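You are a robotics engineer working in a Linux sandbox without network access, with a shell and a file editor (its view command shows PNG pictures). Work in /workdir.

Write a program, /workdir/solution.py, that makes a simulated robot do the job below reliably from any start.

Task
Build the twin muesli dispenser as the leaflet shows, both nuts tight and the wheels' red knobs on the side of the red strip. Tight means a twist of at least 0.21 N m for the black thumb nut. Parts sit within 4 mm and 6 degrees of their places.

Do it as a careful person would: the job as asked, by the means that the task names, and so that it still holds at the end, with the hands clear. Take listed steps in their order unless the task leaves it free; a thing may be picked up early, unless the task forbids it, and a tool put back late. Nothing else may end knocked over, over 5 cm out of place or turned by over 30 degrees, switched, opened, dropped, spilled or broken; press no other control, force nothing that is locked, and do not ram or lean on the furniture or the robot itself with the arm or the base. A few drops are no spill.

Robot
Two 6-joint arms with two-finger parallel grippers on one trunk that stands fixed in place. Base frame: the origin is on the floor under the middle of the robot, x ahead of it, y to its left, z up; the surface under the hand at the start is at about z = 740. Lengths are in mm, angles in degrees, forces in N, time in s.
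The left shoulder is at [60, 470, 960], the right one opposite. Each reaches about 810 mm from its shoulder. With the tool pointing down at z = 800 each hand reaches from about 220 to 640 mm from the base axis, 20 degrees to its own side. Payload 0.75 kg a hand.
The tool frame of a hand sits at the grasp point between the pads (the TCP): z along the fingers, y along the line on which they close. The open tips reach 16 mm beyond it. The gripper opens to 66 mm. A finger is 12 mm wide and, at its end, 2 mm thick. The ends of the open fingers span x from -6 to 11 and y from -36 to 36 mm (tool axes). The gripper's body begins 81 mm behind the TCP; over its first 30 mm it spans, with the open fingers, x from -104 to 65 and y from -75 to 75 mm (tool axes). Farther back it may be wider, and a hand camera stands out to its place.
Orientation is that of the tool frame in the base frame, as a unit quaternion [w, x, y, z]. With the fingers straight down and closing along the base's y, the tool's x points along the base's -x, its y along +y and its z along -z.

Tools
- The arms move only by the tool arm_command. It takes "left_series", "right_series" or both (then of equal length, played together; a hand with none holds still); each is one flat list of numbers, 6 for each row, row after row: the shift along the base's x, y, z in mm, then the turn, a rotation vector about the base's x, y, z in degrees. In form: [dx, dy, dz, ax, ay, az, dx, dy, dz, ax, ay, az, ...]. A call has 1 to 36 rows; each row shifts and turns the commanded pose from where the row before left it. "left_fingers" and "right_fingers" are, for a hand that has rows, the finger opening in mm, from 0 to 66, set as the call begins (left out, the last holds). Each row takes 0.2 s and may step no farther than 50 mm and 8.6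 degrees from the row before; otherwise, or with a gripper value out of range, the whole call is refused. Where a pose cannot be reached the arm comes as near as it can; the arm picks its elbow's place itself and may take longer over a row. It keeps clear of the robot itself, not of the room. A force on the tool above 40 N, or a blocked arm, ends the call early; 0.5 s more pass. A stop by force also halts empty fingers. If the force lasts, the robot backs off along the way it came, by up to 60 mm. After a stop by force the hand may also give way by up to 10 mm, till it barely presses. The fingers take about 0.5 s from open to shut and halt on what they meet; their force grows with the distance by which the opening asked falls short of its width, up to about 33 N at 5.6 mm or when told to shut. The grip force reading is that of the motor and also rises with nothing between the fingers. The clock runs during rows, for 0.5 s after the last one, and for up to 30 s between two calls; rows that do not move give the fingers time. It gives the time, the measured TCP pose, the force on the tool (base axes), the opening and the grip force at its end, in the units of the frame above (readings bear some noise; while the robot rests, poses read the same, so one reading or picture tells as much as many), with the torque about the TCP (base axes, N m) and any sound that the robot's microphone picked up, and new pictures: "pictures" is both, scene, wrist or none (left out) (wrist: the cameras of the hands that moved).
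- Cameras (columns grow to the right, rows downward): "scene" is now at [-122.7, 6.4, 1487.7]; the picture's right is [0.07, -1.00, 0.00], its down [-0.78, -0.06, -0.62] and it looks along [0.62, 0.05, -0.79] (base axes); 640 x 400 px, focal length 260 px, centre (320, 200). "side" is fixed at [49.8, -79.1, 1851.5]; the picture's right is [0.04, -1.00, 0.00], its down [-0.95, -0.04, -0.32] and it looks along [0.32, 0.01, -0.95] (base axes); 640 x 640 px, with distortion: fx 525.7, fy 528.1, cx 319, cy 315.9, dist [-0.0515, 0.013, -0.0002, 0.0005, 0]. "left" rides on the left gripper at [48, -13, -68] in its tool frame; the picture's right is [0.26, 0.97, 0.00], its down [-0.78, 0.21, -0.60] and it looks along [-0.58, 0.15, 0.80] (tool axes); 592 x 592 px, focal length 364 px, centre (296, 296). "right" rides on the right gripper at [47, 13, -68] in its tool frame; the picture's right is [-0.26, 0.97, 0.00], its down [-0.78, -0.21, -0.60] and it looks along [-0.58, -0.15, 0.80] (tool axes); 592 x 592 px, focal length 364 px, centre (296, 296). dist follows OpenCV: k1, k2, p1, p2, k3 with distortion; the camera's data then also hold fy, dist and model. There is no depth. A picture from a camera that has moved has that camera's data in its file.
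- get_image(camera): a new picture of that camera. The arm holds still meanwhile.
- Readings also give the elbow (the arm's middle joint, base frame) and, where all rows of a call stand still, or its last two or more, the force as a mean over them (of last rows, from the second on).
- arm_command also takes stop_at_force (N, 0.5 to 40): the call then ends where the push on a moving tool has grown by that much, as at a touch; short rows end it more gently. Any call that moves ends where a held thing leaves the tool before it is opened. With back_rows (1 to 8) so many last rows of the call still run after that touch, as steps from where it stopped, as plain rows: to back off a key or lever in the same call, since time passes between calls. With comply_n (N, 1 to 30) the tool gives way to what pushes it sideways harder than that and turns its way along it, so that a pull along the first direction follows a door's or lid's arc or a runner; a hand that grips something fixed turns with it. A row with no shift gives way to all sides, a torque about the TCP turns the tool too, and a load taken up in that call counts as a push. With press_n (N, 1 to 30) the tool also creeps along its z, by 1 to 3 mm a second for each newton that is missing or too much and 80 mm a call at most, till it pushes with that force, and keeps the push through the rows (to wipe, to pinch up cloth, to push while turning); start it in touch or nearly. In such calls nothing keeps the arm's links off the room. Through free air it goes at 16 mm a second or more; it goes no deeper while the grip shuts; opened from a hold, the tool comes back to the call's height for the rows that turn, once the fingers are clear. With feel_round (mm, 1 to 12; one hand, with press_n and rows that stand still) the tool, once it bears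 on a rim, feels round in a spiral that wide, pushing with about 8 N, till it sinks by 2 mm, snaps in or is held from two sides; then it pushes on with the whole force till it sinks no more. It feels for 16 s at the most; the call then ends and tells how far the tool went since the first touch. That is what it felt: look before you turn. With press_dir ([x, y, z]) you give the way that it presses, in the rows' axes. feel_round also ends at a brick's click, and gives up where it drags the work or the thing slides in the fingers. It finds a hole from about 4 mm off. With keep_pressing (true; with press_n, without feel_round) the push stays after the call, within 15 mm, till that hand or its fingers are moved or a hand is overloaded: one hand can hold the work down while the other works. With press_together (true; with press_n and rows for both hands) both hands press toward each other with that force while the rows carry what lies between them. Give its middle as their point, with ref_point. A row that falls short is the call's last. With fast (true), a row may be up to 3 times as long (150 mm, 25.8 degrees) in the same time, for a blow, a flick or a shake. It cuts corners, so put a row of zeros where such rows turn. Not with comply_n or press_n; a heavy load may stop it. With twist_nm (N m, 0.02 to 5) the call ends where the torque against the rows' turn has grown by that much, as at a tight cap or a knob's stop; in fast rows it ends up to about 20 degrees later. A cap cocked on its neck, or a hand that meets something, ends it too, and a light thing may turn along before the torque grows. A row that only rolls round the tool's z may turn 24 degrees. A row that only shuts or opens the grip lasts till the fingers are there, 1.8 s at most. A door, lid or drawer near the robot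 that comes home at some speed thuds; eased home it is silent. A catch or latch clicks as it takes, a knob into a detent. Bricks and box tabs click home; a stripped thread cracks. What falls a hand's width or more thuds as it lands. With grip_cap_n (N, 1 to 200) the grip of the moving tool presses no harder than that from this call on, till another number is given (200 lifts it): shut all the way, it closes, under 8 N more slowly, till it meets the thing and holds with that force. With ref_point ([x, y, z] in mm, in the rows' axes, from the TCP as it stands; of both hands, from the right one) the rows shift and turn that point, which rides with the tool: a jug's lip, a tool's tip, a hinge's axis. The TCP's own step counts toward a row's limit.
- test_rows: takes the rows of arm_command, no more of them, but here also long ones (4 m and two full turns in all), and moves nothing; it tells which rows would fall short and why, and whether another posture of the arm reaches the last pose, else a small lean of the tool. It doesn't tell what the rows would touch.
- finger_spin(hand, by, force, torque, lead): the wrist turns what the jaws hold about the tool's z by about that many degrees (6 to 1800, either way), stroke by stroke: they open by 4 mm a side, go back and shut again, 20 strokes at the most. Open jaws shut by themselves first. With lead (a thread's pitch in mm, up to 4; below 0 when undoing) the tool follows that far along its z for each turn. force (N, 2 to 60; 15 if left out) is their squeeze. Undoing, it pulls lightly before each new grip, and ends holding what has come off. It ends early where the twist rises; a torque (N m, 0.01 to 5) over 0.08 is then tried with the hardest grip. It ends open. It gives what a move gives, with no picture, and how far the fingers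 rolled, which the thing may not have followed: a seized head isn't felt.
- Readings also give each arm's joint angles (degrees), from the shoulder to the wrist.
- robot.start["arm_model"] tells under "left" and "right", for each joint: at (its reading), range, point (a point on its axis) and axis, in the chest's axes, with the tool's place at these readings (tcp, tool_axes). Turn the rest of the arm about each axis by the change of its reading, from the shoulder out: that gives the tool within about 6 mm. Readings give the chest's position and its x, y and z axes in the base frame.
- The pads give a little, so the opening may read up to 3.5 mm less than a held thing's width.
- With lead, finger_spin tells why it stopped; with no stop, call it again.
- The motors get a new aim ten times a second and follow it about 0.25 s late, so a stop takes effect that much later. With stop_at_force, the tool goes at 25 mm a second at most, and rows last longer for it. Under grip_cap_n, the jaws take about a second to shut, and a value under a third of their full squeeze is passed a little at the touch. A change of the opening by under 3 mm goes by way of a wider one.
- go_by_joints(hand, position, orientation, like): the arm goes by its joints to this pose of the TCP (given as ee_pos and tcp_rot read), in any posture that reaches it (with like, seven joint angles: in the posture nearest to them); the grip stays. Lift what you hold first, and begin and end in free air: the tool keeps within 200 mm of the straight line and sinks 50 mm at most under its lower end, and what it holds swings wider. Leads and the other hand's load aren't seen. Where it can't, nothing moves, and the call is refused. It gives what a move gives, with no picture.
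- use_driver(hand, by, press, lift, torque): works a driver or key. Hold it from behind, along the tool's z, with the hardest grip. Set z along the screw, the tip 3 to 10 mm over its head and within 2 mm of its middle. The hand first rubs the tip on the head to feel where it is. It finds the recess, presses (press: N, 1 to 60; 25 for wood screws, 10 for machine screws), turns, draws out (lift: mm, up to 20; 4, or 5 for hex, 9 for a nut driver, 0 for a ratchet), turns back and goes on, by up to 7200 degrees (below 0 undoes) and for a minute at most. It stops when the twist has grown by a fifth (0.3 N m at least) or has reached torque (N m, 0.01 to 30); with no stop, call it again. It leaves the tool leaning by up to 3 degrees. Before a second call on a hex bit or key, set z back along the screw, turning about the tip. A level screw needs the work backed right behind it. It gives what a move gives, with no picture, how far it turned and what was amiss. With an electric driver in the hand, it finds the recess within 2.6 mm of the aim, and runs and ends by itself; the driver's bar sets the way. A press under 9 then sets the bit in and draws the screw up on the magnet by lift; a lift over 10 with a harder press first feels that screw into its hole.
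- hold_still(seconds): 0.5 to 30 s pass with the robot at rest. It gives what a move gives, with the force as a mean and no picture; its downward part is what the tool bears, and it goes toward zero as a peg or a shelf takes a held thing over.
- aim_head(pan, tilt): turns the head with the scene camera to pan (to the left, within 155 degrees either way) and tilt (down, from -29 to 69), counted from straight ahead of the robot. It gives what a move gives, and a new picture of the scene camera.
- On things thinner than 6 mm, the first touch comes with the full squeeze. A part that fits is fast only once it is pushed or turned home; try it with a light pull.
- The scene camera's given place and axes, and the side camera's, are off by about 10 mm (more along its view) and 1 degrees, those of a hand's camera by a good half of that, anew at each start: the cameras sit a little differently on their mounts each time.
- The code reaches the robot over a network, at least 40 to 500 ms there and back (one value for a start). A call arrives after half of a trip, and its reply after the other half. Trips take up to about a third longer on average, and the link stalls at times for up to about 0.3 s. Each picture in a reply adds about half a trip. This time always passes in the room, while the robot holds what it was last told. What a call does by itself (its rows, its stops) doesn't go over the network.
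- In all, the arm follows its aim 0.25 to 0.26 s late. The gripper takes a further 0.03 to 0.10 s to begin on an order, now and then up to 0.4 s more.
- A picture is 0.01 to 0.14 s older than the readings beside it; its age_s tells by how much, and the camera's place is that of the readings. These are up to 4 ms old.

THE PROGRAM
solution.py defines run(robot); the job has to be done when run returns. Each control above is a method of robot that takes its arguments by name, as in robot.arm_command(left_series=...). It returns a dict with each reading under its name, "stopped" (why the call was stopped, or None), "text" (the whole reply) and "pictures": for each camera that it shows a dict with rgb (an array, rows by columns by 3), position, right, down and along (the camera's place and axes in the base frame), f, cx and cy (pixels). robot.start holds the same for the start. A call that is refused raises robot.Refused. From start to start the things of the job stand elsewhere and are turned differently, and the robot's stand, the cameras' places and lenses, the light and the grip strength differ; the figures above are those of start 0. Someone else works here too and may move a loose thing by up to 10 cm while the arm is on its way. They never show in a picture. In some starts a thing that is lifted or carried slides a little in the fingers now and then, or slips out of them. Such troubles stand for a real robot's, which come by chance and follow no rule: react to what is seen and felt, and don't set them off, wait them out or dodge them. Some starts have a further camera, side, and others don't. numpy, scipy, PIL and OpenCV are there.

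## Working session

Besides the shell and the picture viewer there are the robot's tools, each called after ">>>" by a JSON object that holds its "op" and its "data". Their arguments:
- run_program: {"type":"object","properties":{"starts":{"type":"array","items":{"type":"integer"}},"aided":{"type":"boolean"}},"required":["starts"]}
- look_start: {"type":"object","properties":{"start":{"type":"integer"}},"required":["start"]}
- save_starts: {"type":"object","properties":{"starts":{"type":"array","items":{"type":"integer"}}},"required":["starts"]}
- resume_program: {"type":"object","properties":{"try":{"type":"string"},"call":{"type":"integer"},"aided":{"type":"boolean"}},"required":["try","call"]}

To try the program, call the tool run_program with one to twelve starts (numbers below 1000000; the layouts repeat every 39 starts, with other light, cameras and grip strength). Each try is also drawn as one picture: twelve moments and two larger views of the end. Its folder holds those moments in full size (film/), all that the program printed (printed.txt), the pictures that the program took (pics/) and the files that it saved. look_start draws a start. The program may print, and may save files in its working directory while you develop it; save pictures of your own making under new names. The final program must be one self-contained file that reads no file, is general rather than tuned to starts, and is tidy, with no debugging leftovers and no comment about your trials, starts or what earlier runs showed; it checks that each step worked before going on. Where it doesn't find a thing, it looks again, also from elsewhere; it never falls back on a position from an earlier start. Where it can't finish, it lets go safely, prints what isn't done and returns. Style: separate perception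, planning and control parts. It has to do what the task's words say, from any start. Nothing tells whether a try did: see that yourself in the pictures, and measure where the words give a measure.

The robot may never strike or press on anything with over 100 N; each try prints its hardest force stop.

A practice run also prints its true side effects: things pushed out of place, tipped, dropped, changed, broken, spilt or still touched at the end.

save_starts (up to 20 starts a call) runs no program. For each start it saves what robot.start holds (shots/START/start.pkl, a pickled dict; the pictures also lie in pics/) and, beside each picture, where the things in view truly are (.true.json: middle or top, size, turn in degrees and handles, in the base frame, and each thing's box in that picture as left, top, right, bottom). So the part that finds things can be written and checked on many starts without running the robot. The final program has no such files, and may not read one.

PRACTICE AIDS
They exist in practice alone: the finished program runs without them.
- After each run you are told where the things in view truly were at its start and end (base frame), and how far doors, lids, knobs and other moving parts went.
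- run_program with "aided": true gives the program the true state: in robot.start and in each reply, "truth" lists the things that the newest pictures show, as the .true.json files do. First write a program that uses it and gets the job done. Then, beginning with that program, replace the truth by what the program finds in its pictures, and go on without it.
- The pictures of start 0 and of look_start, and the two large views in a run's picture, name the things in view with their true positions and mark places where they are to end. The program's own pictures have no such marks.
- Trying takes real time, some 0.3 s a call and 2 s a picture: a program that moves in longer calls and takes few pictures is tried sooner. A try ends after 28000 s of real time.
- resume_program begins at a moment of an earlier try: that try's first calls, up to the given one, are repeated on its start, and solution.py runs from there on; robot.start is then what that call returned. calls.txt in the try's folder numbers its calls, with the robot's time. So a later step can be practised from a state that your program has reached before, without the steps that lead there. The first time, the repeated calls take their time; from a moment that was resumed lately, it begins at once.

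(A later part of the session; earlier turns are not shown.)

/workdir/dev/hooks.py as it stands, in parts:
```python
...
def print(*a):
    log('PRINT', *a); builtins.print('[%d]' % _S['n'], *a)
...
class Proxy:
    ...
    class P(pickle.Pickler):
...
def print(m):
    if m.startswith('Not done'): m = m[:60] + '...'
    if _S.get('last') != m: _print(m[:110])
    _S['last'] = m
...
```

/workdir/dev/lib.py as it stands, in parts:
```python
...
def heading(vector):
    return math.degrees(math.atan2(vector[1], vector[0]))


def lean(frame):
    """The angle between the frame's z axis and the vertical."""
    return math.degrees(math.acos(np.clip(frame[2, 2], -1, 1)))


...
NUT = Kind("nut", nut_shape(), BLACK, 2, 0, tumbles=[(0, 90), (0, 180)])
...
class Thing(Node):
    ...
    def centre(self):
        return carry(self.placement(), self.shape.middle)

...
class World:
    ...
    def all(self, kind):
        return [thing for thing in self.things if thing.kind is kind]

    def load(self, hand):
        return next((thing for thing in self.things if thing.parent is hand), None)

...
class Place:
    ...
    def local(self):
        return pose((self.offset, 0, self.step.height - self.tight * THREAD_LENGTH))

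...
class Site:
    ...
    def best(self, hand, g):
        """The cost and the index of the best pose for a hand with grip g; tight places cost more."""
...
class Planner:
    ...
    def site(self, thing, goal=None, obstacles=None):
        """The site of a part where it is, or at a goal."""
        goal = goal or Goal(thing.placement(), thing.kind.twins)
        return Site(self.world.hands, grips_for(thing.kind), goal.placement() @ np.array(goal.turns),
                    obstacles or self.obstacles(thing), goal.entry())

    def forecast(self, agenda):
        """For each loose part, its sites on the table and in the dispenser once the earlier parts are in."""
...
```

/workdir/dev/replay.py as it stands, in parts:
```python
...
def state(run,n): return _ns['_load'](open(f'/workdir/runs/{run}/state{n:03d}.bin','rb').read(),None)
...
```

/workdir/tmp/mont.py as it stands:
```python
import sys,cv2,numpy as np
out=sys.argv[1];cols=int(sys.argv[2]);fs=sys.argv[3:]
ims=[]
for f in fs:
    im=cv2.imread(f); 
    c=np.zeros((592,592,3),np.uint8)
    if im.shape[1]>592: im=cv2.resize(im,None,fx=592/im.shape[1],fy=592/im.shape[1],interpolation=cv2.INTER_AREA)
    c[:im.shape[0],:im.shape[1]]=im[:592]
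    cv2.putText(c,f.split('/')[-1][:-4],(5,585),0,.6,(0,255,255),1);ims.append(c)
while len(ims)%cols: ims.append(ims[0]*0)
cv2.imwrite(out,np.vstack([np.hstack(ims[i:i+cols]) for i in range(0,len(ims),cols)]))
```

```bash
cd /workdir && grep -v "stops so far: 1, the hardest at 51 N | stopped: None" runs/016_start21/log.txt | awk -F'[][ ]' '$2>=68 && $2<=110' | cut -c1-330; python - <<'E'
import pickle
T=pickle.load(open('/workdir/runs/016_start21/truth.pkl','rb'))
for n in sorted(T):
  if 70<=n<=110: print(n,[(t['name'][-6:],t['centre'],t['yaw'],t['tilt']) for t in T.get(n,[]) if t['name'][-4:] in('base','llar')])
E
python tmp/mont.py tmp/m.png 3 runs/016_start21/o078.jpg runs/016_start21/o08[5-9].jpg runs/016_start21/o091.jpg
```

```text
[69 342s]  look r pil 0.91/121/3 bas 0.71/68/2  F[3. 3. 0.] op 43.4  0.6s
[69 342s] PICK pillar right [501.3 -28.2 780. ] lean 0 tilt 20 drop 0.0 q [44.1 43.2 62.1  4.8 54.3 -1.6]
[70 345s]  look r pil 0.88/122/3 bas 0.91/34/0  togo[  6.    6.1 -27.   -0.1   0.   -0.2] F[ 4.  4. -0.] op 43.4  0.4s
[71 348s]  look r pil 0.86/122/2  togo[ 0.4  1.1 -1.7 -0.1 -0.1  0.2] F[-0.  0. -1.] op 43.4  0.3s
[72 350s]  look r pil 0.84/122/5  togo[-0.4  0.4 -2.5  0.   0.  -0. ] F[-5. -5. -1.] op 43.4  0.2s
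[73 352s]  look r pil 0.85/122/1  togo[ 0.8  0.4  3.8  0.4 -0.4 -0. ] F[-4. -4. -2.] op 43.4  0.2s
[75 357s]  look r *pil 0.90/94/2 bas 0.89/22/0  inhand[-1.5  0.1 -3.3  0.1 -0.7  0. ] F[ 4.  2. -1.] op 22.6  0.7s
[76 362s]  look r *pil 0.88/92/0 bas 0.79/366/2 cup 0.83/180/1 cha 0.76/24/0 cha 0.89/145/1 cup 0.93/76/0  off[ -0.6   0.4 124.5  -0.1  -0.    0.1] inhand[-1.6  0.1 -3.3  0.1 -0.7  0. ] F[-1. -1.  0.] op 22.7  0.7s
[77 365s]  look r *pil 0.86/92/0 bas 0.81/362/1 cup 0.82/182/1 cha 0.80/52/1 cha 0.89/143/0 cup 0.92/63/0  off[ -0.3   0.3 113.6  -0.2   0.3   0. ] inhand[-1.6  0.1 -3.3  0.1 -0.6  0. ] F[ 2.  3. -0.] op 22.7  0.7s
[78 368s]  look r *pil 0.89/92/0 bas 0.79/345/0 cup 0.80/181/0 cha 0.80/93/0 cha 0.91/130/0 cup 0.93/24/0  off[ -0.3  -0.6 100.9  -0.1   0.1   0.1] inhand[-1.6  0.1 -3.3  0.1 -0.6  0. ] F[ 1.  2. -0.] op 22.7  0.5s
[78 368s]   PRESS pillar to 101.2  -> h 100.9 [100.9 100.9]
[79 374s] TEXT arm_command stops so far: 1, the hardest at 51 N / stopped in row 19 (right hand): the force on the tool passed its limit at 51 N (the readings are from after the stop); the commanded pose is now the measured one | stopped: stopped in row 19 (right hand): the force on the tool passed its limit at 51 N (the reading
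[79 374s] PRINT Setback: the right arm was stopped (stopped in row 19 (right hand): the force on the tool passed its limit at 
[79 374s] STATE clear_hands
[83 384s] GLIMPSE ['pillar NONE']
[83 384s]   TRUE [('black pillar', [393.0, 239.0, 794.0], 163.0, 0), ('black pillar', [360.0, -29.0, 794.0], -110.0, 0)]
[84 388s]  look l bas 0.79/602/1 yok 0.85/264/0 hop 0.96/237/0 cha 0.83/192/0 cup 0.89/162/1 cup 0.83/130/0 cha 0.93/115/0 hop 0.85/58/0 whe 0.82/58/0 pil 0.83/48/1  togo[  81.7 -249.2 -183.1  -10.5  -18.3   59.5] F[ 1. -1.  1.] op 65.7  1.9s
[86 399s]  look r bas 0.82/596/1 yok 0.76/247/3 hop 0.90/311/1 cup 0.85/165/1 cha 0.90/118/0 cup 0.86/123/0 cha 0.86/107/0 whe 0.81/107/0 MISS:pil1 lid 0.87/100/0 nut 0.79/41/0  togo[  55.7  -33.9 -174.7   13.9  -16.6  -79.3] F[1. 1. 1.] op 66.0 unsure ['pillar'] 1.8s
[87 404s]  look r bas 0.82/533/2 cha 0.89/309/1 cha 0.88/254/0 yok 0.88/116/0 cup 0.86/170/0 hop 0.93/172/0 cup 0.85/133/0 whe 0.85/131/0 lid 0.91/84/1 nut 0.87/38/0  togo[  19.6   17.2 -141.    20.9  -25.2  -78. ] F[-2. -4. -2.] op 66.0 unsure ['pillar'] 0.9s
[89 415s]  look l bas 0.69/243/5 yok 0.96/198/3 hop 0.95/280/3 cha 0.92/235/0 cup 0.67/150/0 whe 0.84/111/0 lid 0.77/93/0 nut 0.89/49/0 pil 0.73/55/1  togo[  -7.5 -110.1 -183.6   -8.6   -7.6   99.7] F[ 1. -0. -0.] op 65.7  1.4s
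[89 415s] PREPARE None 5s
[89 415s] STATE install the pillar at +135 mm along the base
[91 433s]  look r bas 0.80/259/3 cha 0.84/288/1 cha 0.95/145/1 hop 0.98/183/0 WIDE(0.20) pil 0.64/70/6 cup 0.85/93/1 cup 0.79/48/0 yok 0.98/27/0  togo[  2.5   9.9 -55.6  17.5 -10.2  -0.3] F[-2. -2. -2.] op 43.9  1.3s
[92 437s]  look r bas 0.77/280/1 hop 1.03/312/0 cha 0.81/260/0 cha 0.93/113/1 pil 0.69/83/0 cup 0.81/89/1 cup 0.76/40/0  togo[  4.3   7.8 -56.1   8.5  -4.9   0. ] F[ 1.  0. -1.] op 43.9  1.0s
[92 437s] PICK pillar right [362.2 -32.5 780. ] lean 0 tilt 10 drop 0.0 q [54.7 31.9 80.   3.5 57.1 -0.4]
[93 441s]  look r bas 0.66/234/3 hop 1.03/339/1 cha 0.82/280/1 pil 0.69/88/0 cup 0.80/91/0 cha 0.96/46/0 cup 0.68/47/0  togo[  3.3   6.2 -23.7   0.5  -0.3  -0.1] F[-2. -2. -2.] op 43.9  0.7s
[94 444s]  look r bas 0.67/188/8 hop 1.02/318/3 cha 0.81/213/0 pil 0.63/89/0 cup 0.67/90/1 cup 0.70/38/0 cha 0.95/27/0  togo[-1.  -0.  -1.4 -0.1  0.1 -0. ] F[ 1.  1. -0.] op 43.9  0.7s
[95 447s]  look r bas 0.64/176/6 cha 0.76/191/2 hop 0.98/253/2 pil 0.66/89/0 cup 0.72/87/0 cup 0.68/38/0 cha 0.96/26/1  togo[ 0.1  1.5  2.3  0.1 -0.1  0. ] F[-0. -1. -2.] op 43.9  0.7s
[96 450s]  look r bas 0.67/187/3 hop 1.05/327/2 cha 0.81/215/1 pil 0.64/89/0 cup 0.66/87/0 cup 0.65/36/0 cha 0.93/26/1  togo[-2.1 -1.3 -2.5 -0.4  0.3  0.2] F[ 4.  5. -1.] op 43.9  0.7s
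[98 455s]  look r *pil 0.64/83/3 bas 0.70/181/1 cha 0.82/253/0 cha 0.97/42/0 hop 1.02/45/0  inhand[ 3.4  0.3  2.7  0.6 -1.5 -0.3] F[3. 5. 0.] op 22.4  1.0s
[103 468s]  look r WIDE(0.56) *pil 0.59/89/2 bas 0.77/303/1 cha 0.89/228/0 cha 0.70/210/1 cup 0.84/140/0 yok 0.99/44/0  off[  1.8   0.2 118.7   1.   -2.   -0.5] inhand[ 3.1  0.4 -1.4  1.6 -3.8 -0.3] F[ 0. -1. -2.] op 22.4  1.4s
[104 471s]  look r WIDE(0.55) *pil 0.87/86/13 bas 0.77/253/2 cha 0.91/217/1 cha 0.87/183/0 cup 0.84/122/0 yok 0.99/53/0  off[ -2.7  -0.8 123.1  -2.6   3.5  -0.5] inhand[  0.1   0.1 -11.5   0.2   0.3   0.3] F[5. 8. 0.] op 22.4  1.2s
[105 475s]  look r *pil 0.87/86/0 bas 0.75/293/1 cha 0.90/193/0 cha 0.85/162/0 cup 0.84/140/0 yok 0.98/23/0  off[  1.    0.3 114.1   0.   -0.2  -0.2] inhand[  0.1   0.1 -11.6   0.2   0.3   0.3] F[ 1.  1. -2.] op 22.4  0.7s
[106 478s]  look r *pil 0.87/86/0 bas 0.75/270/2 cha 0.89/192/1 cha 0.85/170/0 cup 0.81/130/0 yok 0.98/33/0  off[ -1.6  -0.3 111.8  -0.    0.3   0.3] inhand[  0.1   0.1 -11.6   0.3   0.3   0.3] F[-1. -1. -2.] op 22.4  0.7s
[107 481s]  look r *pil 0.89/86/0 bas 0.74/257/1 cha 0.85/190/0 cha 0.94/171/0 cup 0.78/120/0 yok 0.99/13/0  off[ 0.2 -1.  99.2 -0.3 -0.  -0.1] inhand[  0.1   0.1 -11.6   0.3   0.3   0.3] F[-2. -2. -4.] op 22.4  0.5s
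[107 481s]   PRESS pillar to 101.2  -> h 99.2 [99.2 99.2]
[108 487s]  look r WIDE(0.74) *pil 0.80/77/0 cha 0.79/258/2 bas 0.72/136/2 cha 0.97/37/0  off[ 0.2 -0.3  0.5 -0.3 -0.1 -0.2] inhand[  0.1   0.1 -11.7   0.4   0.4   0.3] F[-0.  1.  5.] op 22.4  1.2s
[108 487s]   PRESS pillar to -2.5  -> h 0.5 [0.5 0.5]
[110 493s]  look r bas 0.77/270/1 cha 0.81/264/0 cha 0.93/123/0 pil 0.87/105/3 hop 1.02/120/0 cup 0.79/82/0  F[4. 5. 1.] op 44.0  0.6s
[110 493s] PLACED pillar  [ 0.3  0.1  0.6 -0.1 -0.3 -0.1]
[110 493s] STATE install the yoke at +0 mm along the base
70 [('r base', [376.0, 105.0, 801.0], -97.0, 0), ('pillar', [393.0, 239.0, 794.0], 163.0, 0), ('pillar', [499.0, -24.0, 780.0], -121.0, 0)]
71 [('r base', [376.0, 105.0, 801.0], -97.0, 0), ('pillar', [393.0, 239.0, 794.0], 163.0, 0), ('pillar', [499.0, -24.0, 780.0], -121.0, 0)]
72 [('r base', [376.0, 105.0, 801.0], -97.0, 0), ('pillar', [393.0, 239.0, 794.0], 163.0, 0), ('pillar', [499.0, -24.0, 780.0], -121.0, 0)]
73 [('r base', [376.0, 105.0, 801.0], -97.0, 0), ('pillar', [393.0, 239.0, 794.0], 163.0, 0), ('pillar', [499.0, -24.0, 780.0], -121.0, 0)]
74 [('r base', [376.0, 105.0, 801.0], -97.0, 0), ('pillar', [393.0, 239.0, 794.0], 163.0, 0), ('pillar', [499.0, -23.0, 781.0], -121.0, 0)]
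75 [('r base', [376.0, 105.0, 801.0], -97.0, 0), ('pillar', [393.0, 239.0, 794.0], 163.0, 0), ('pillar', [499.0, -22.0, 812.0], -121.0, 1)]
76 [('r base', [376.0, 105.0, 801.0], -97.0, 0), ('pillar', [393.0, 239.0, 794.0], 163.0, 0), ('pillar', [360.0, -28.0, 918.0], -118.0, 1)]
77 [('r base', [376.0, 105.0, 801.0], -97.0, 0), ('pillar', [393.0, 239.0, 794.0], 163.0, 0), ('pillar', [361.0, -28.0, 907.0], -118.0, 1)]
78 [('r base', [376.0, 105.0, 801.0], -97.0, 0), ('pillar', [393.0, 239.0, 794.0], 163.0, 0), ('pillar', [361.0, -29.0, 894.0], -118.0, 1)]
79 [('r base', [376.0, 105.0, 801.0], -97.0, 0), ('pillar', [393.0, 239.0, 794.0], 163.0, 0), ('pillar', [361.0, -29.0, 794.0], -110.0, 1)]
83 [('r base', [376.0, 105.0, 801.0], -97.0, 0), ('pillar', [393.0, 239.0, 794.0], 163.0, 0), ('pillar', [360.0, -29.0, 794.0], -110.0, 0)]
84 [('r base', [376.0, 105.0, 801.0], -97.0, 0), ('pillar', [393.0, 239.0, 794.0], 163.0, 0), ('pillar', [360.0, -29.0, 794.0], -110.0, 0)]
86 [('r base', [376.0, 105.0, 801.0], -97.0, 0), ('pillar', [393.0, 239.0, 794.0], 163.0, 0), ('pillar', [360.0, -29.0, 794.0], -110.0, 0)]
87 [('r base', [376.0, 105.0, 801.0], -97.0, 0), ('pillar', [393.0, 239.0, 794.0], 163.0, 0), ('pillar', [360.0, -29.0, 794.0], -110.0, 0)]
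89 [('r base', [376.0, 105.0, 801.0], -97.0, 0), ('pillar', [393.0, 239.0, 794.0], 163.0, 0), ('pillar', [360.0, -29.0, 794.0], -110.0, 0)]
91 [('r base', [376.0, 105.0, 801.0], -97.0, 0), ('pillar', [393.0, 239.0, 794.0], 163.0, 0), ('pillar', [360.0, -29.0, 794.0], -110.0, 0)]
92 [('r base', [376.0, 105.0, 801.0], -97.0, 0), ('pillar', [393.0, 239.0, 794.0], 163.0, 0), ('pillar', [360.0, -29.0, 794.0], -110.0, 0)]
93 [('r base', [376.0, 105.0, 801.0], -97.0, 0), ('pillar', [393.0, 239.0, 794.0], 163.0, 0), ('pillar', [360.0, -29.0, 794.0], -110.0, 0)]
94 [('r base', [376.0, 105.0, 801.0], -97.0, 0), ('pillar', [393.0, 239.0, 794.0], 163.0, 0), ('pillar', [360.0, -29.0, 794.0], -110.0, 0)]
95 [('r base', [376.0, 105.0, 801.0], -97.0, 0), ('pillar', [393.0, 239.0, 794.0], 163.0, 0), ('pillar', [360.0, -29.0, 794.0], -110.0, 0)]
96 [('r base', [376.0, 105.0, 801.0], -97.0, 0), ('pillar', [393.0, 239.0, 794.0], 163.0, 0), ('pillar', [360.0, -29.0, 794.0], -110.0, 0)]
97 [('r base', [376.0, 105.0, 801.0], -97.0, 0), ('pillar', [393.0, 239.0, 794.0], 163.0, 0), ('pillar', [361.0, -29.0, 794.0], -108.0, 0)]
98 [('r base', [376.0, 105.0, 801.0], -97.0, 0), ('pillar', [393.0, 239.0, 794.0], 163.0, 0), ('pillar', [360.0, -29.0, 825.0], -108.0, 0)]
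103 [('r base', [376.0, 105.0, 801.0], -97.0, 0), ('pillar', [393.0, 239.0, 794.0], 163.0, 0), ('pillar', [361.0, -30.0, 923.0], -115.0, 2)]
104 [('r base', [376.0, 105.0, 801.0], -97.0, 0), ('pillar', [393.0, 239.0, 794.0], 163.0, 0), ('pillar', [360.0, -28.0, 917.0], -115.0, 5)]
105 [('r base', [376.0, 105.0, 801.0], -97.0, 0), ('pillar', [393.0, 239.0, 794.0], 163.0, 0), ('pillar', [362.0, -29.0, 908.0], -115.0, 0)]
106 [('r base', [376.0, 105.0, 801.0], -97.0, 0), ('pillar', [393.0, 239.0, 794.0], 163.0, 0), ('pillar', [359.0, -29.0, 905.0], -114.0, 1)]
107 [('r base', [376.0, 105.0, 801.0], -97.0, 0), ('pillar', [393.0, 239.0, 794.0], 163.0, 0), ('pillar', [361.0, -30.0, 893.0], -115.0, 1)]
108 [('r base', [376.0, 105.0, 801.0], -97.0, 0), ('pillar', [393.0, 239.0, 794.0], 163.0, 0), ('pillar', [361.0, -29.0, 794.0], -114.0, 0)]
110 [('r base', [376.0, 105.0, 801.0], -97.0, 0), ('pillar', [393.0, 239.0, 794.0], 163.0, 0), ('pillar', [361.0, -29.0, 794.0], -114.0, 0)]
```

View /workdir/tmp/m.png

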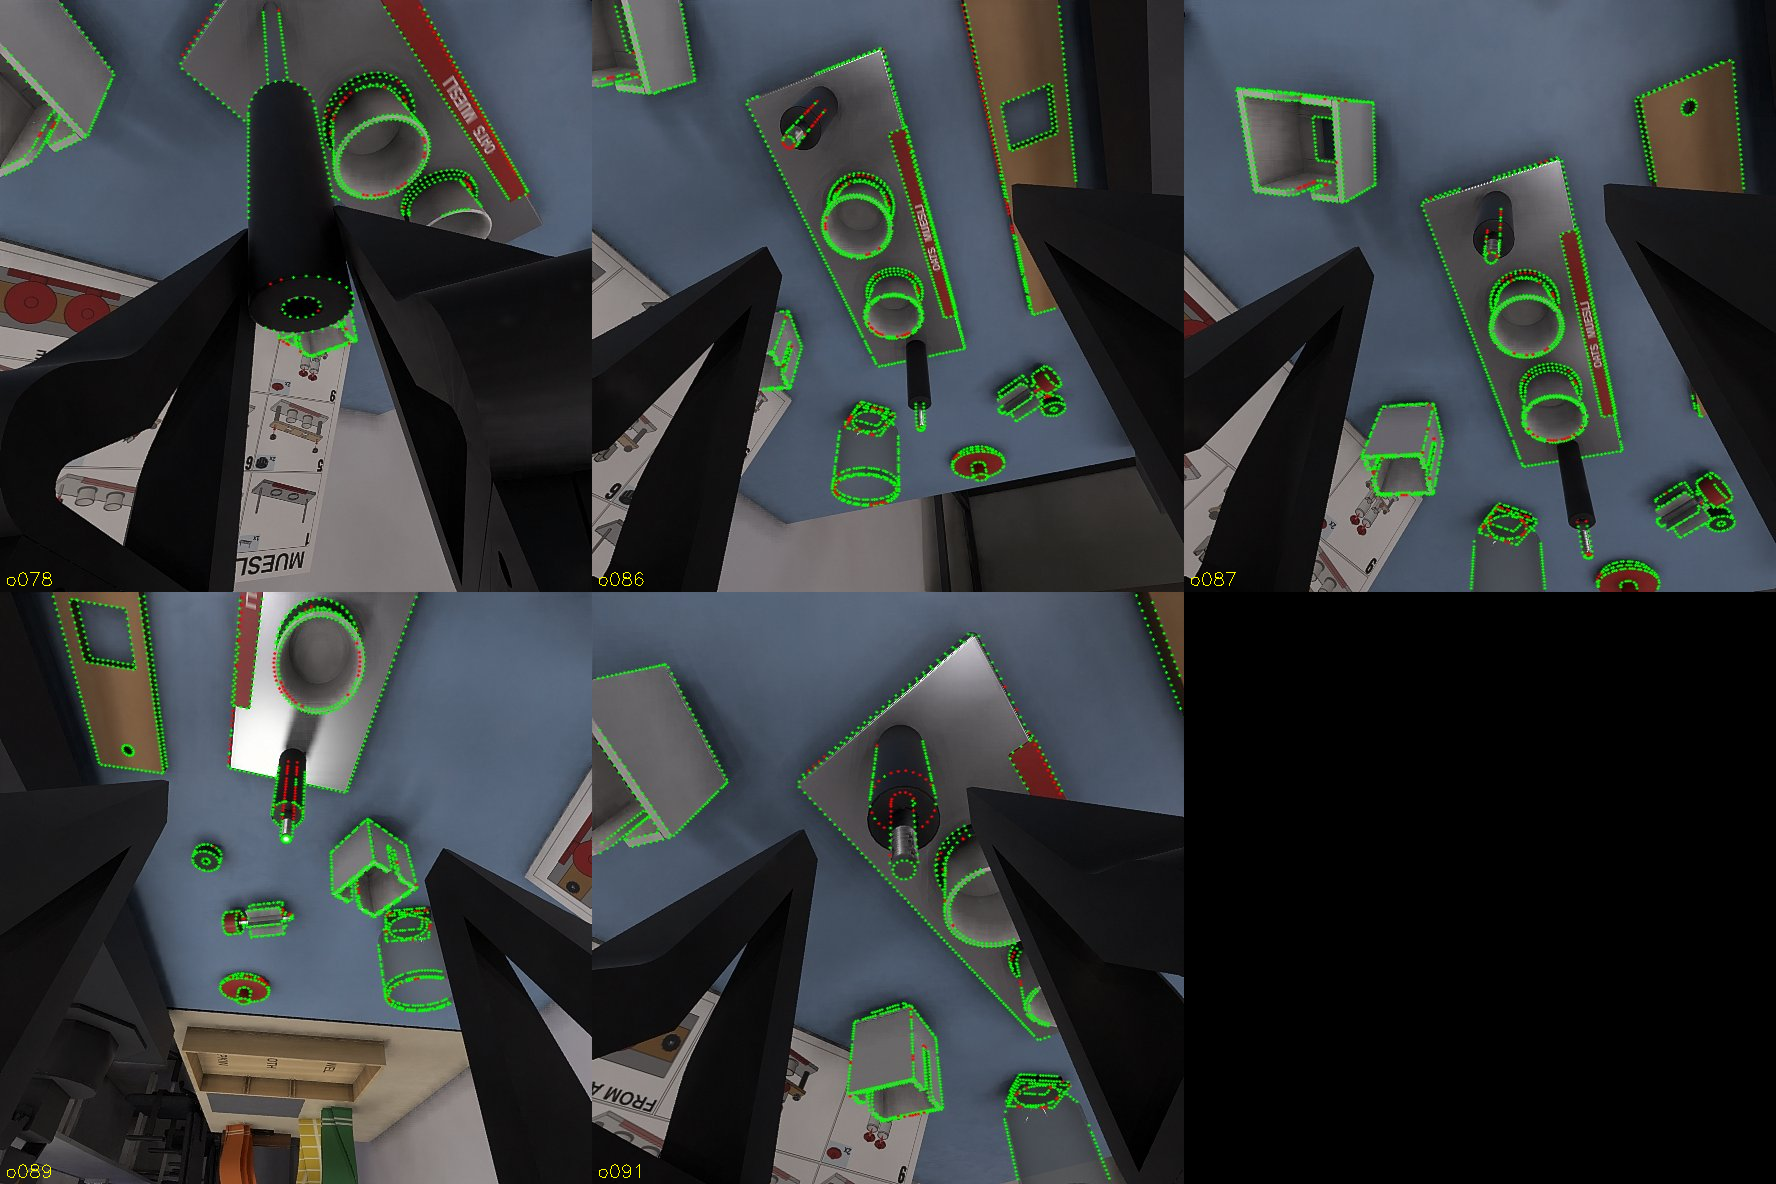

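```bash
cd /workdir && for f in $(grep -l "left the\|lost its load\|slipped" runs/01[2-6]_*/log.txt); do echo "== $f"; grep -n "left the\|lost its load\|slipped" $f | grep -v PRINT | cut -c1-170 | while IFS=: read n rest; do sed -n "$((n-2)),$((n-1))p" $f | cut -c1-130; echo "   >>> $rest"; done; done 2>/dev/null | head -70; grep -n "def clearance" -A14 src/20_shape.py
```

```text
== runs/013_start1/log.txt
[1378 3737s]  look l bas 0.94/45/1 cha 0.81/200/0 lid 0.90/74/0 nut 0.61/93/1 yok 0.85/62/1 whe 0.84/131/0  togo[-3.9  5.9  4.   2
[1379 3740s]  look l bas 0.95/44/0 cha 0.81/198/1 yok 0.85/58/0 whe 0.81/129/0 nut 0.72/60/1 lid 0.93/33/0  togo[-2.1  6.9  4.   2
   >>> [1380 3748s] TEXT arm_command stopped in row 24 (left hand): the held thing left the tool; the commanded pose is now the measured one | stopped: stopped in row 24 (l
== runs/013_start22/log.txt
[291 946s]   SCREW 72 pace 2.0 limit 0.30 -> roll 2.3 twist -0.32 T 0.13 0.21 -0.31
[291 946s]  look l bas 0.84/48/1 yok 0.92/59/2 nut 0.66/63/2 hop 0.74/66/0  togo[12.2  5.1 -0.   0.7 -3.  71.4] h -0.09 base [408.
   >>> [292 952s] TEXT arm_command stopped in row 22 (left hand): the held thing left the tool; the commanded pose is now the measured one | stopped: stopped in row 22 (left
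[340 1085s]   SCREW 72 pace 2.0 limit 0.30 -> roll 2.7 twist -0.38 T -0.17 -0.06 -0.39
[340 1085s]  look l bas 0.77/51/0 yok 0.92/58/2 nut 0.67/62/2 hop 1.01/29/0  togo[12.3  4.9  0.5  0.8 -1.2 72.2] h -0.08 base [408
   >>> [341 1092s] TEXT arm_command stopped in row 27 (left hand): the held thing left the tool; the commanded pose is now the measured one | stopped: stopped in row 27 (lef
[372 1181s]   SCREW 72 pace 2.0 limit 0.30 -> roll 2.2 twist -0.30 T -0.21 -0.09 -0.31
[372 1181s]  look l bas 0.79/51/0 yok 0.88/57/2 nut 0.69/61/1  togo[13.1  5.2  0.5  0.3 -2.5 71.3] h -0.07 base [410.6 -35.2 -89.2
   >>> [373 1188s] TEXT arm_command stopped in row 25 (left hand): the held thing left the tool; the commanded pose is now the measured one | stopped: stopped in row 25 (lef
[398 1257s]  look l bas 0.84/47/1 hop 0.85/172/0 yok 0.88/59/1 nut 0.69/61/2  togo[11.   5.3 -0.7  1.  -2.3 65.7] h -0.12 base [41
[401 1259s]   TWIST 0.240
   >>> [402 1265s] TEXT arm_command stopped in row 22 (left hand): the held thing left the tool; the commanded pose is now the measured one | stopped: stopped in row 22 (lef
[429 1334s]   SCREW 72 pace 2.0 limit 0.30 -> roll 0.8 twist -0.08 T -0.07 0.08 -0.09
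[429 1334s]  look l hop 0.88/375/1 cha 0.84/242/0 bas 0.77/45/1 nut 0.62/62/1 yok 0.98/32/1  togo[ 5.3  6.2 -0.4  1.  -1.  44.1] h
   >>> [430 1338s] TEXT arm_command stopped in row 11 (left hand): the held thing left the tool; the commanded pose is now the measured one | stopped: stopped in row 11 (lef
[514 1552s]   SCREW 72 pace 2.0 limit 0.30 -> roll 0.7 twist -0.04 T 0.06 0.22 -0.04
[514 1552s]  look l hop 0.86/337/1 bas 0.77/45/1 cha 0.89/180/0 nut 0.65/61/1 yok 0.97/34/2  togo[ 6.4  6.3  0.1  1.6 -1.7 48.2] h
   >>> [515 1557s] TEXT arm_command stopped in row 11 (left hand): the held thing left the tool; the commanded pose is now the measured one | stopped: stopped in row 11 (le
[523 1582s]   SCREW 72 pace 2.0 limit 0.29 -> roll 0.7 twist -0.09 T 0.09 0.20 -0.08
[523 1582s]  look l hop 0.88/368/3 bas 0.80/44/2 cha 0.89/176/1 nut 0.63/61/1 yok 0.97/32/2  togo[ 6.4  6.3  1.5  0.7 -1.4 48.2] h
   >>> [524 1586s] TEXT arm_command stopped in row 8 (left hand): the held thing left the tool; the commanded pose is now the measured one | stopped: stopped in row 8 (left
[554 1671s]   SCREW 72 pace 2.0 limit 0.30 -> roll 0.5 twist -0.05 T 0.08 0.15 -0.05
[554 1671s]  look l hop 0.85/344/1 bas 0.76/46/0 cha 0.90/156/0 yok 0.98/35/1 nut 0.65/60/1  togo[ 7.   6.8 -0.3  1.3 -1.8 49.1] h
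   >>> [555 1675s] TEXT arm_command stopped in row 12 (left hand): the held thing left the tool; the commanded pose is now the measured one | stopped: stopped in row 12 (le
[571 1721s]   SCREW 72 pace 2.0 limit 0.30 -> roll 0.7 twist -0.11 T 0.13 0.16 -0.10
[571 1721s]  look l hop 0.86/370/1 bas 0.80/44/0 cha 0.89/155/0 yok 0.92/54/2 nut 0.65/61/1  togo[ 6.4  6.1 -0.   1.  -1.1 49.4] h
   >>> [572 1725s] TEXT arm_command stopped in row 8 (left hand): the held thing left the tool; the commanded pose is now the measured one | stopped: stopped in row 8 (left
[582 1754s]   SCREW 72 pace 2.0 limit 0.30 -> roll 1.0 twist -0.12 T 0.19 0.16 -0.11
[582 1754s]  look l hop 0.87/370/1 bas 0.78/45/0 cha 0.89/160/1 yok 0.92/53/2 nut 0.66/62/2  togo[ 6.6  6.6 -0.6  1.  -1.2 48.8] h
   >>> [583 1757s] TEXT arm_command stopped in row 8 (left hand): the held thing left the tool; the commanded pose is now the measured one | stopped: stopped in row 8 (left
[595 1789s]   SCREW 72 pace 2.0 limit 0.30 -> roll 0.8 twist -0.09 T 0.14 0.29 -0.08
[595 1789s]  look l hop 0.87/371/1 bas 0.78/45/1 cha 0.89/157/0 yok 0.93/54/2 nut 0.68/60/1  togo[ 7.   7.1 -0.9  0.9 -1.2 48.9] h
   >>> [596 1793s] TEXT arm_command stopped in row 9 (left hand): the held thing left the tool; the commanded pose is now the measured one | stopped: stopped in row 9 (left
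[631 1875s]   SCREW 72 pace 2.0 limit 0.30 -> roll 0.6 twist -0.08 T 0.09 0.24 -0.08
[631 1875s]  look l hop 0.87/368/1 bas 0.78/44/0 cha 0.88/150/0 yok 0.95/53/2 nut 0.63/58/1  togo[ 6.7  6.4  1.4  0.6 -1.3 50. ] h
   >>> [632 1878s] TEXT arm_command stopped in row 8 (left hand): the held thing left the tool; the commanded pose is now the measured one | stopped: stopped in row 8 (left
[688 2017s]   SCREW 72 pace 2.0 limit 0.30 -> roll 1.0 twist -0.12 T 0.13 0.18 -0.11
[688 2017s]  look l hop 0.87/356/2 bas 0.77/45/1 cha 0.88/142/0 yok 0.97/53/2 nut 0.58/61/1  togo[ 7.4  6.8  0.9  0.8 -1.5 51.3] h
   >>> [689 2021s] TEXT arm_command stopped in row 10 (left hand): the held thing left the tool; the commanded pose is now the measured one | stopped: stopped in row 10 (le
[702 2058s]   SCREW 72 pace 2.0 limit 0.30 -> roll 0.6 twist -0.07 T 0.00 0.01 -0.07
[702 2058s]  look l hop 0.87/339/0 bas 0.81/42/1 cha 0.87/135/0 yok 0.98/54/1 nut 0.62/62/1  togo[ 6.4  5.4  0.2  0.7 -1.6 52.3] h
   >>> [703 2064s] TEXT arm_command stopped in row 19 (left hand): the held thing left the tool; the commanded pose is now the measured one | stopped: stopped in row 19 (le
[711 2091s]   SCREW 72 pace 2.0 limit 0.30 -> roll 0.9 twist -0.07 T 0.05 0.16 -0.07
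[711 2091s]  look l hop 0.88/362/0 bas 0.77/44/0 cha 0.89/143/0 yok 0.97/53/2 nut 0.59/61/1  togo[ 6.5  6.   1.6  0.7 -1.  50.5] h
   >>> [712 2097s] TEXT arm_command stopped in row 17 (left hand): the held thing left the tool; the commanded pose is now the measured one | stopped: stopped in row 17 (le
[727 2142s]   SCREW 72 pace 2.0 limit 0.30 -> roll 9.3 twist 0.00 T 0.15 0.22 0.01
[727 2142s]  look l hop 0.86/331/1 bas 0.80/44/0 cha 0.88/132/0 yok 0.97/56/1 nut 0.61/62/1  togo[ 6.9  6.  -0.8  0.9 -1.6 51.9] h
   >>> [728 2146s] TEXT arm_command stopped in row 12 (left hand): the held thing left the tool; the commanded pose is now the measured one | stopped: stopped in row 12 (le
[740 2180s]   SCREW 72 pace 2.0 limit 0.30 -> roll 0.8 twist -0.09 T 0.17 0.16 -0.08
[740 2180s]  look l hop 0.87/331/1 bas 0.78/44/1 cha 0.87/131/0 yok 0.97/56/1 nut 0.60/61/1  togo[ 7.1  6.5 -1.2  0.9 -1.1 51.4] h
   >>> [741 2184s] TEXT arm_command stopped in row 6 (left hand): the held thing left the tool; the commanded pose is now the measured one | stopped: stopped in row 6 (left
[776 2291s]   SCREW 72 pace 2.0 limit 0.30 -> roll 1.1 twist -0.08 T -0.08 -0.04 -0.08
[776 2291s]  look l hop 0.86/323/0 bas 0.78/44/0 cha 0.88/133/0 yok 0.98/54/1 nut 0.61/61/1  togo[ 6.6  5.6  0.4  1.  -1.4 52. ] h
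   >>> [777 2295s] TEXT arm_command stopped in row 8 (left hand): the held thing left the tool; the commanded pose is now the measured one | stopped: stopped in row 8 (left
[796 2354s]   SCREW 72 pace 2.0 limit 0.30 -> roll 2.2 twist -0.33 T 0.02 0.19 -0.33
[796 2354s]  look l hop 0.86/337/0 bas 0.75/51/1 cha 0.85/259/0 nut 0.59/60/1 yok 0.97/32/1  togo[ 7.  10.  -1.2  2.5 -1.5 40.4] h
   >>> [797 2359s] TEXT arm_command stopped in row 14 (left hand): the held thing left the tool; the commanded pose is now the measured one | stopped: stopped in row 14 (le
[828 2462s]   SCREW 72 pace 2.0 limit 0.30 -> roll 0.9 twist -0.06 T 0.13 0.14 -0.05
[828 2462s]  look l hop 0.85/312/1 bas 0.79/44/0 cha 0.88/134/0 yok 0.98/54/1 nut 0.61/61/1  togo[ 7.1  6.2 -0.   1.3 -1.5 51.8] h
   >>> [829 2466s] TEXT arm_command stopped in row 7 (left hand): the held thing left the tool; the commanded pose is now the measured one | stopped: stopped in row 7 (left
[839 2503s]   SCREW 72 pace 2.0 limit 0.30 -> roll 12.0 twist -0.08 T 0.05 0.21 -0.08
[839 2503s]  look l hop 0.87/307/0 bas 0.83/42/1 yok 0.98/57/2 cha 0.88/121/0 nut 0.61/62/1  togo[ 6.4  5.  -0.5  0.9 -1.1 53.7] h
   >>> [840 2509s] TEXT arm_command stopped in row 16 (left hand): the held thing left the tool; the commanded pose is now the measured one | stopped: stopped in row 16 (le
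[872 2610s]   SCREW 72 pace 2.0 limit 0.30 -> roll 1.2 twist -0.10 T 0.00 0.14 -0.10
[872 2610s]  look l hop 0.88/292/0 bas 0.81/43/0 yok 0.94/55/3 cha 0.89/99/0 nut 0.62/59/1  togo[ 7.5  5.9  1.5  0.2 -1.3 54.1] h 
137:    def clearance(self, points):
138-        """A lower bound of each point's distance from the solids; below zero inside them."""
139-        heights = self.planes[:, :3] @ points.T + self.planes[:, 3:]
140-        return np.maximum.reduceat(heights, self.first_plane).min(0)
141-
142-
```

```bash
cd /workdir && grep "PRINT\|PREPARE\|GLIMPSE\|TRUE\|PLACED" runs/016_start17/log.txt | cut -c1-200 | head -40; ls runs/016_start17/state*
```

```text
[5 12s] GLIMPSE ['leaflet [758. 142. 872.] 0', 'base [460.  24. 800.] 0', 'yoke [346. 106. 745.] 0', 'cup [ 329. -163.  761.] 0', 'cup [489. 567. 761.] 0', 'pillar [494. 427. 780.] 0', 'pillar [ 486. 
[12 78s] PREPARE ('nut', array([582.3, -19.7, 748.5]), array([450., 275., 740.])) 8s
[13 93s] PRINT Setback: there is no way to take the nut to its place.
[17 114s] PREPARE ('wheel', array([ 647.3, -166.2,  758.6]), array([ 500. , -435. ,  758.7])) 14s
[29 182s] PLACED wheel table [ 1.6  0.3 -0.2  0.3  3.3 -0.3]
[29 182s] PRINT Setback: the wheel does not sit right.
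[33 203s] PREPARE ('nut', array([ 425. , -169.1,  748.5]), array([ 425., -175.,  740.])) 7s
[43 236s] PLACED nut table [ 0.8  0.6 -0.1 -0.1 -0.3 -0.5]
[43 236s] PREPARE ('wheel', array([609.2, 201.2, 758.7]), array([466.3, 305. , 758.7])) 24s
[55 296s] PLACED wheel table [ -0.2  -1.    0.9  50.8 -27.7  -0.9]
[55 296s] PREPARE None 5s
[68 341s] PLACED cup  [ 0.7 -0.7  0.7  0.2 -0.2 -0.3]
[81 386s] PLACED cup  [ 1.2  0.5  1.   0.5 -1.2  0.1]
[93 430s] PLACED pillar  [-0.2  0.   1.2  0.  -0.4 -0.2]
[110 479s] PLACED pillar  [ 0.5  0.4 -0.2 -0.1 -0.3  0.4]
[124 527s] PLACED yoke  [-0.5  0.6  0.3 -0.1 -0.1  0. ]
[124 527s] PRINT Setback: there is no way to take the nut to its place.
[128 548s] PREPARE None 8s
[132 576s] PREPARE None 8s
[136 604s] PREPARE None 7s
[140 630s] PREPARE None 6s
[144 654s] PREPARE None 5s
[148 679s] PREPARE None 6s
[152 704s] PREPARE None 5s
[153 715s] PRINT Not done: the nut at -135 mm along the base, the nut at +135...
runs/016_start17/state000.bin
runs/016_start17/state013.bin
runs/016_start17/state029.bin
runs/016_start17/state055.bin
runs/016_start17/state068.bin
runs/016_start17/state081.bin
runs/016_start17/state093.bin
runs/016_start17/state110.bin
runs/016_start17/state124.bin
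runs/016_start17/state128.bin
runs/016_start17/state132.bin
runs/016_start17/state136.bin
runs/016_start17/state140.bin
runs/016_start17/state144.bin
runs/016_start17/state148.bin
runs/016_start17/state152.bin
```

```bash
cd /workdir && grep -B2 "stopped in row.*left the" runs/016_start25/log.txt | cut -c1-150; cd dev; export OMP_NUM_THREADS=1; cat > ../tmp/s17.py <<'E'
from replay import *
def table(site):
    for h in site.hands:
        for g,grip in enumerate(site.grips):
            s=site.strains[h][g].min()
            if np.isfinite(s): print('  ',h.name,g,'tilt %.0f'%(180-lean(grip.tool)),'strain %.1f'%s,'best %.1f'%site.best(h,g)[0],end=';')
    print()
for n in (13,55,128):
    J=state('016_start17',n);W,P=J.world,J.planner
    print(n,[(t.kind.name[:3],t.centre()[:2].round()) for t in W.things if t.located and t.parent is None and abs(t.centre()[1])<250],heading(W.base.local[:,0]))
    for t in W.all(NUT):
        print(t.centre()); table(P.site(t))
    if n==55:
        for t,(a,b) in P.forecast(J.agenda).items():
            if t.kind is NUT: print(t.centre(),b.place); table(a); table(b)
E
PYTHONPATH=. python ../tmp/s17.py; cd ..; python tmp/mont.py tmp/m.png 2 runs/016_start17/o127.jpg runs/016_start17/film/$(ls runs/016_start17/film | tail -1)
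```

```text
[322 1126s]  look l cha 0.89/324/16 lid 0.86/189/0 hop 0.88/196/0 whe 0.83/19/1  togo[  0.   -0.3 -27.7  -0.1  -0.2   0. ] F[ 1.  1. -2.] op 65.9  0.6
[323 1129s]  look l cha 0.85/325/17 lid 0.82/186/0 hop 0.91/177/0  togo[ 0.   0.5 -0.9  0.1 -0.   0.1] F[ 1. -1. -1.] op 65.9  0.6s
[325 1135s] TEXT arm_command stopped in row 8 (left hand): the held thing left the tool; the commanded pose is now the measured one | stopped: stopped
[325 1135s] PRINT Setback: the left arm was stopped (stopped in row 8 (left hand): the held thing left the tool; the commanded p
--
[337 1186s]  look l cha 0.85/324/8 lid 0.82/186/1 hop 0.91/178/0  togo[-0.3 -0.8  0.6  0.1  0.1 -0.1] F[-1.  0. -2.] op 66.0  0.5s
[339 1191s]  look l *cha 0.82/307/0 lid 0.88/123/0 hop 0.89/199/0 whe 0.81/30/1  inhand[ 0.1  0.1 -0.3  0.1  0.1  0.1] F[ 1. -0. -0.] op 55.3  0.8s
[340 1197s] TEXT arm_command heard: thud / stopped in row 15 (left hand): the held thing left the tool; the commanded pose is now the measured one | s
[340 1197s] PRINT Setback: the left arm was stopped (stopped in row 15 (left hand): the held thing left the tool; the commanded 
--
[414 1612s]  look l hop 0.87/353/1 whe 0.78/132/1 bas 0.88/43/0 pil 0.93/15/1  togo[-0.3 -0.8 -0.2 -0.  -0.2  0.1] F[ 0. -1. -2.] op 46.3  0.3s
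[416 1616s]  look l *whe 0.82/89/1 hop 1.02/128/0 bas 0.91/51/0 pil 0.93/37/2  inhand[-0.7  0.2  0.4  1.2  0.3  0.3] F[-1. -0. -2.] op 28.5  0.5s
[417 1621s] TEXT arm_command stopped in row 12 (left hand): the held thing left the tool; the commanded pose is now the measured one | stopped: stoppe
[417 1621s] PRINT Setback: the left arm was stopped (stopped in row 12 (left hand): the held thing left the tool; the commanded Traceback (most recent call last):
  File "/workdir/dev/../tmp/s17.py", line 1, in <module>
    from replay import *
  File "/workdir/dev/replay.py", line 2, in <module>
    import lib
  File "/workdir/dev/lib.py", line 14, in <module>
    import cv2
ModuleNotFoundError: No module named 'cv2'
[ WARN:0@0.023] global loadsave.cpp:275 findDecoder imread_('runs/016_start17/o127.jpg'): can't open/read file: check file path/integrity
Traceback (most recent call last):
  File "/workdir/tmp/mont.py", line 7, in <module>
    if im.shape[1]>592: im=cv2.resize(im,None,fx=592/im.shape[1],fy=592/im.shape[1],interpolation=cv2.INTER_AREA)
       ^^^^^^^^
AttributeError: 'NoneType' object has no attribute 'shape'
```

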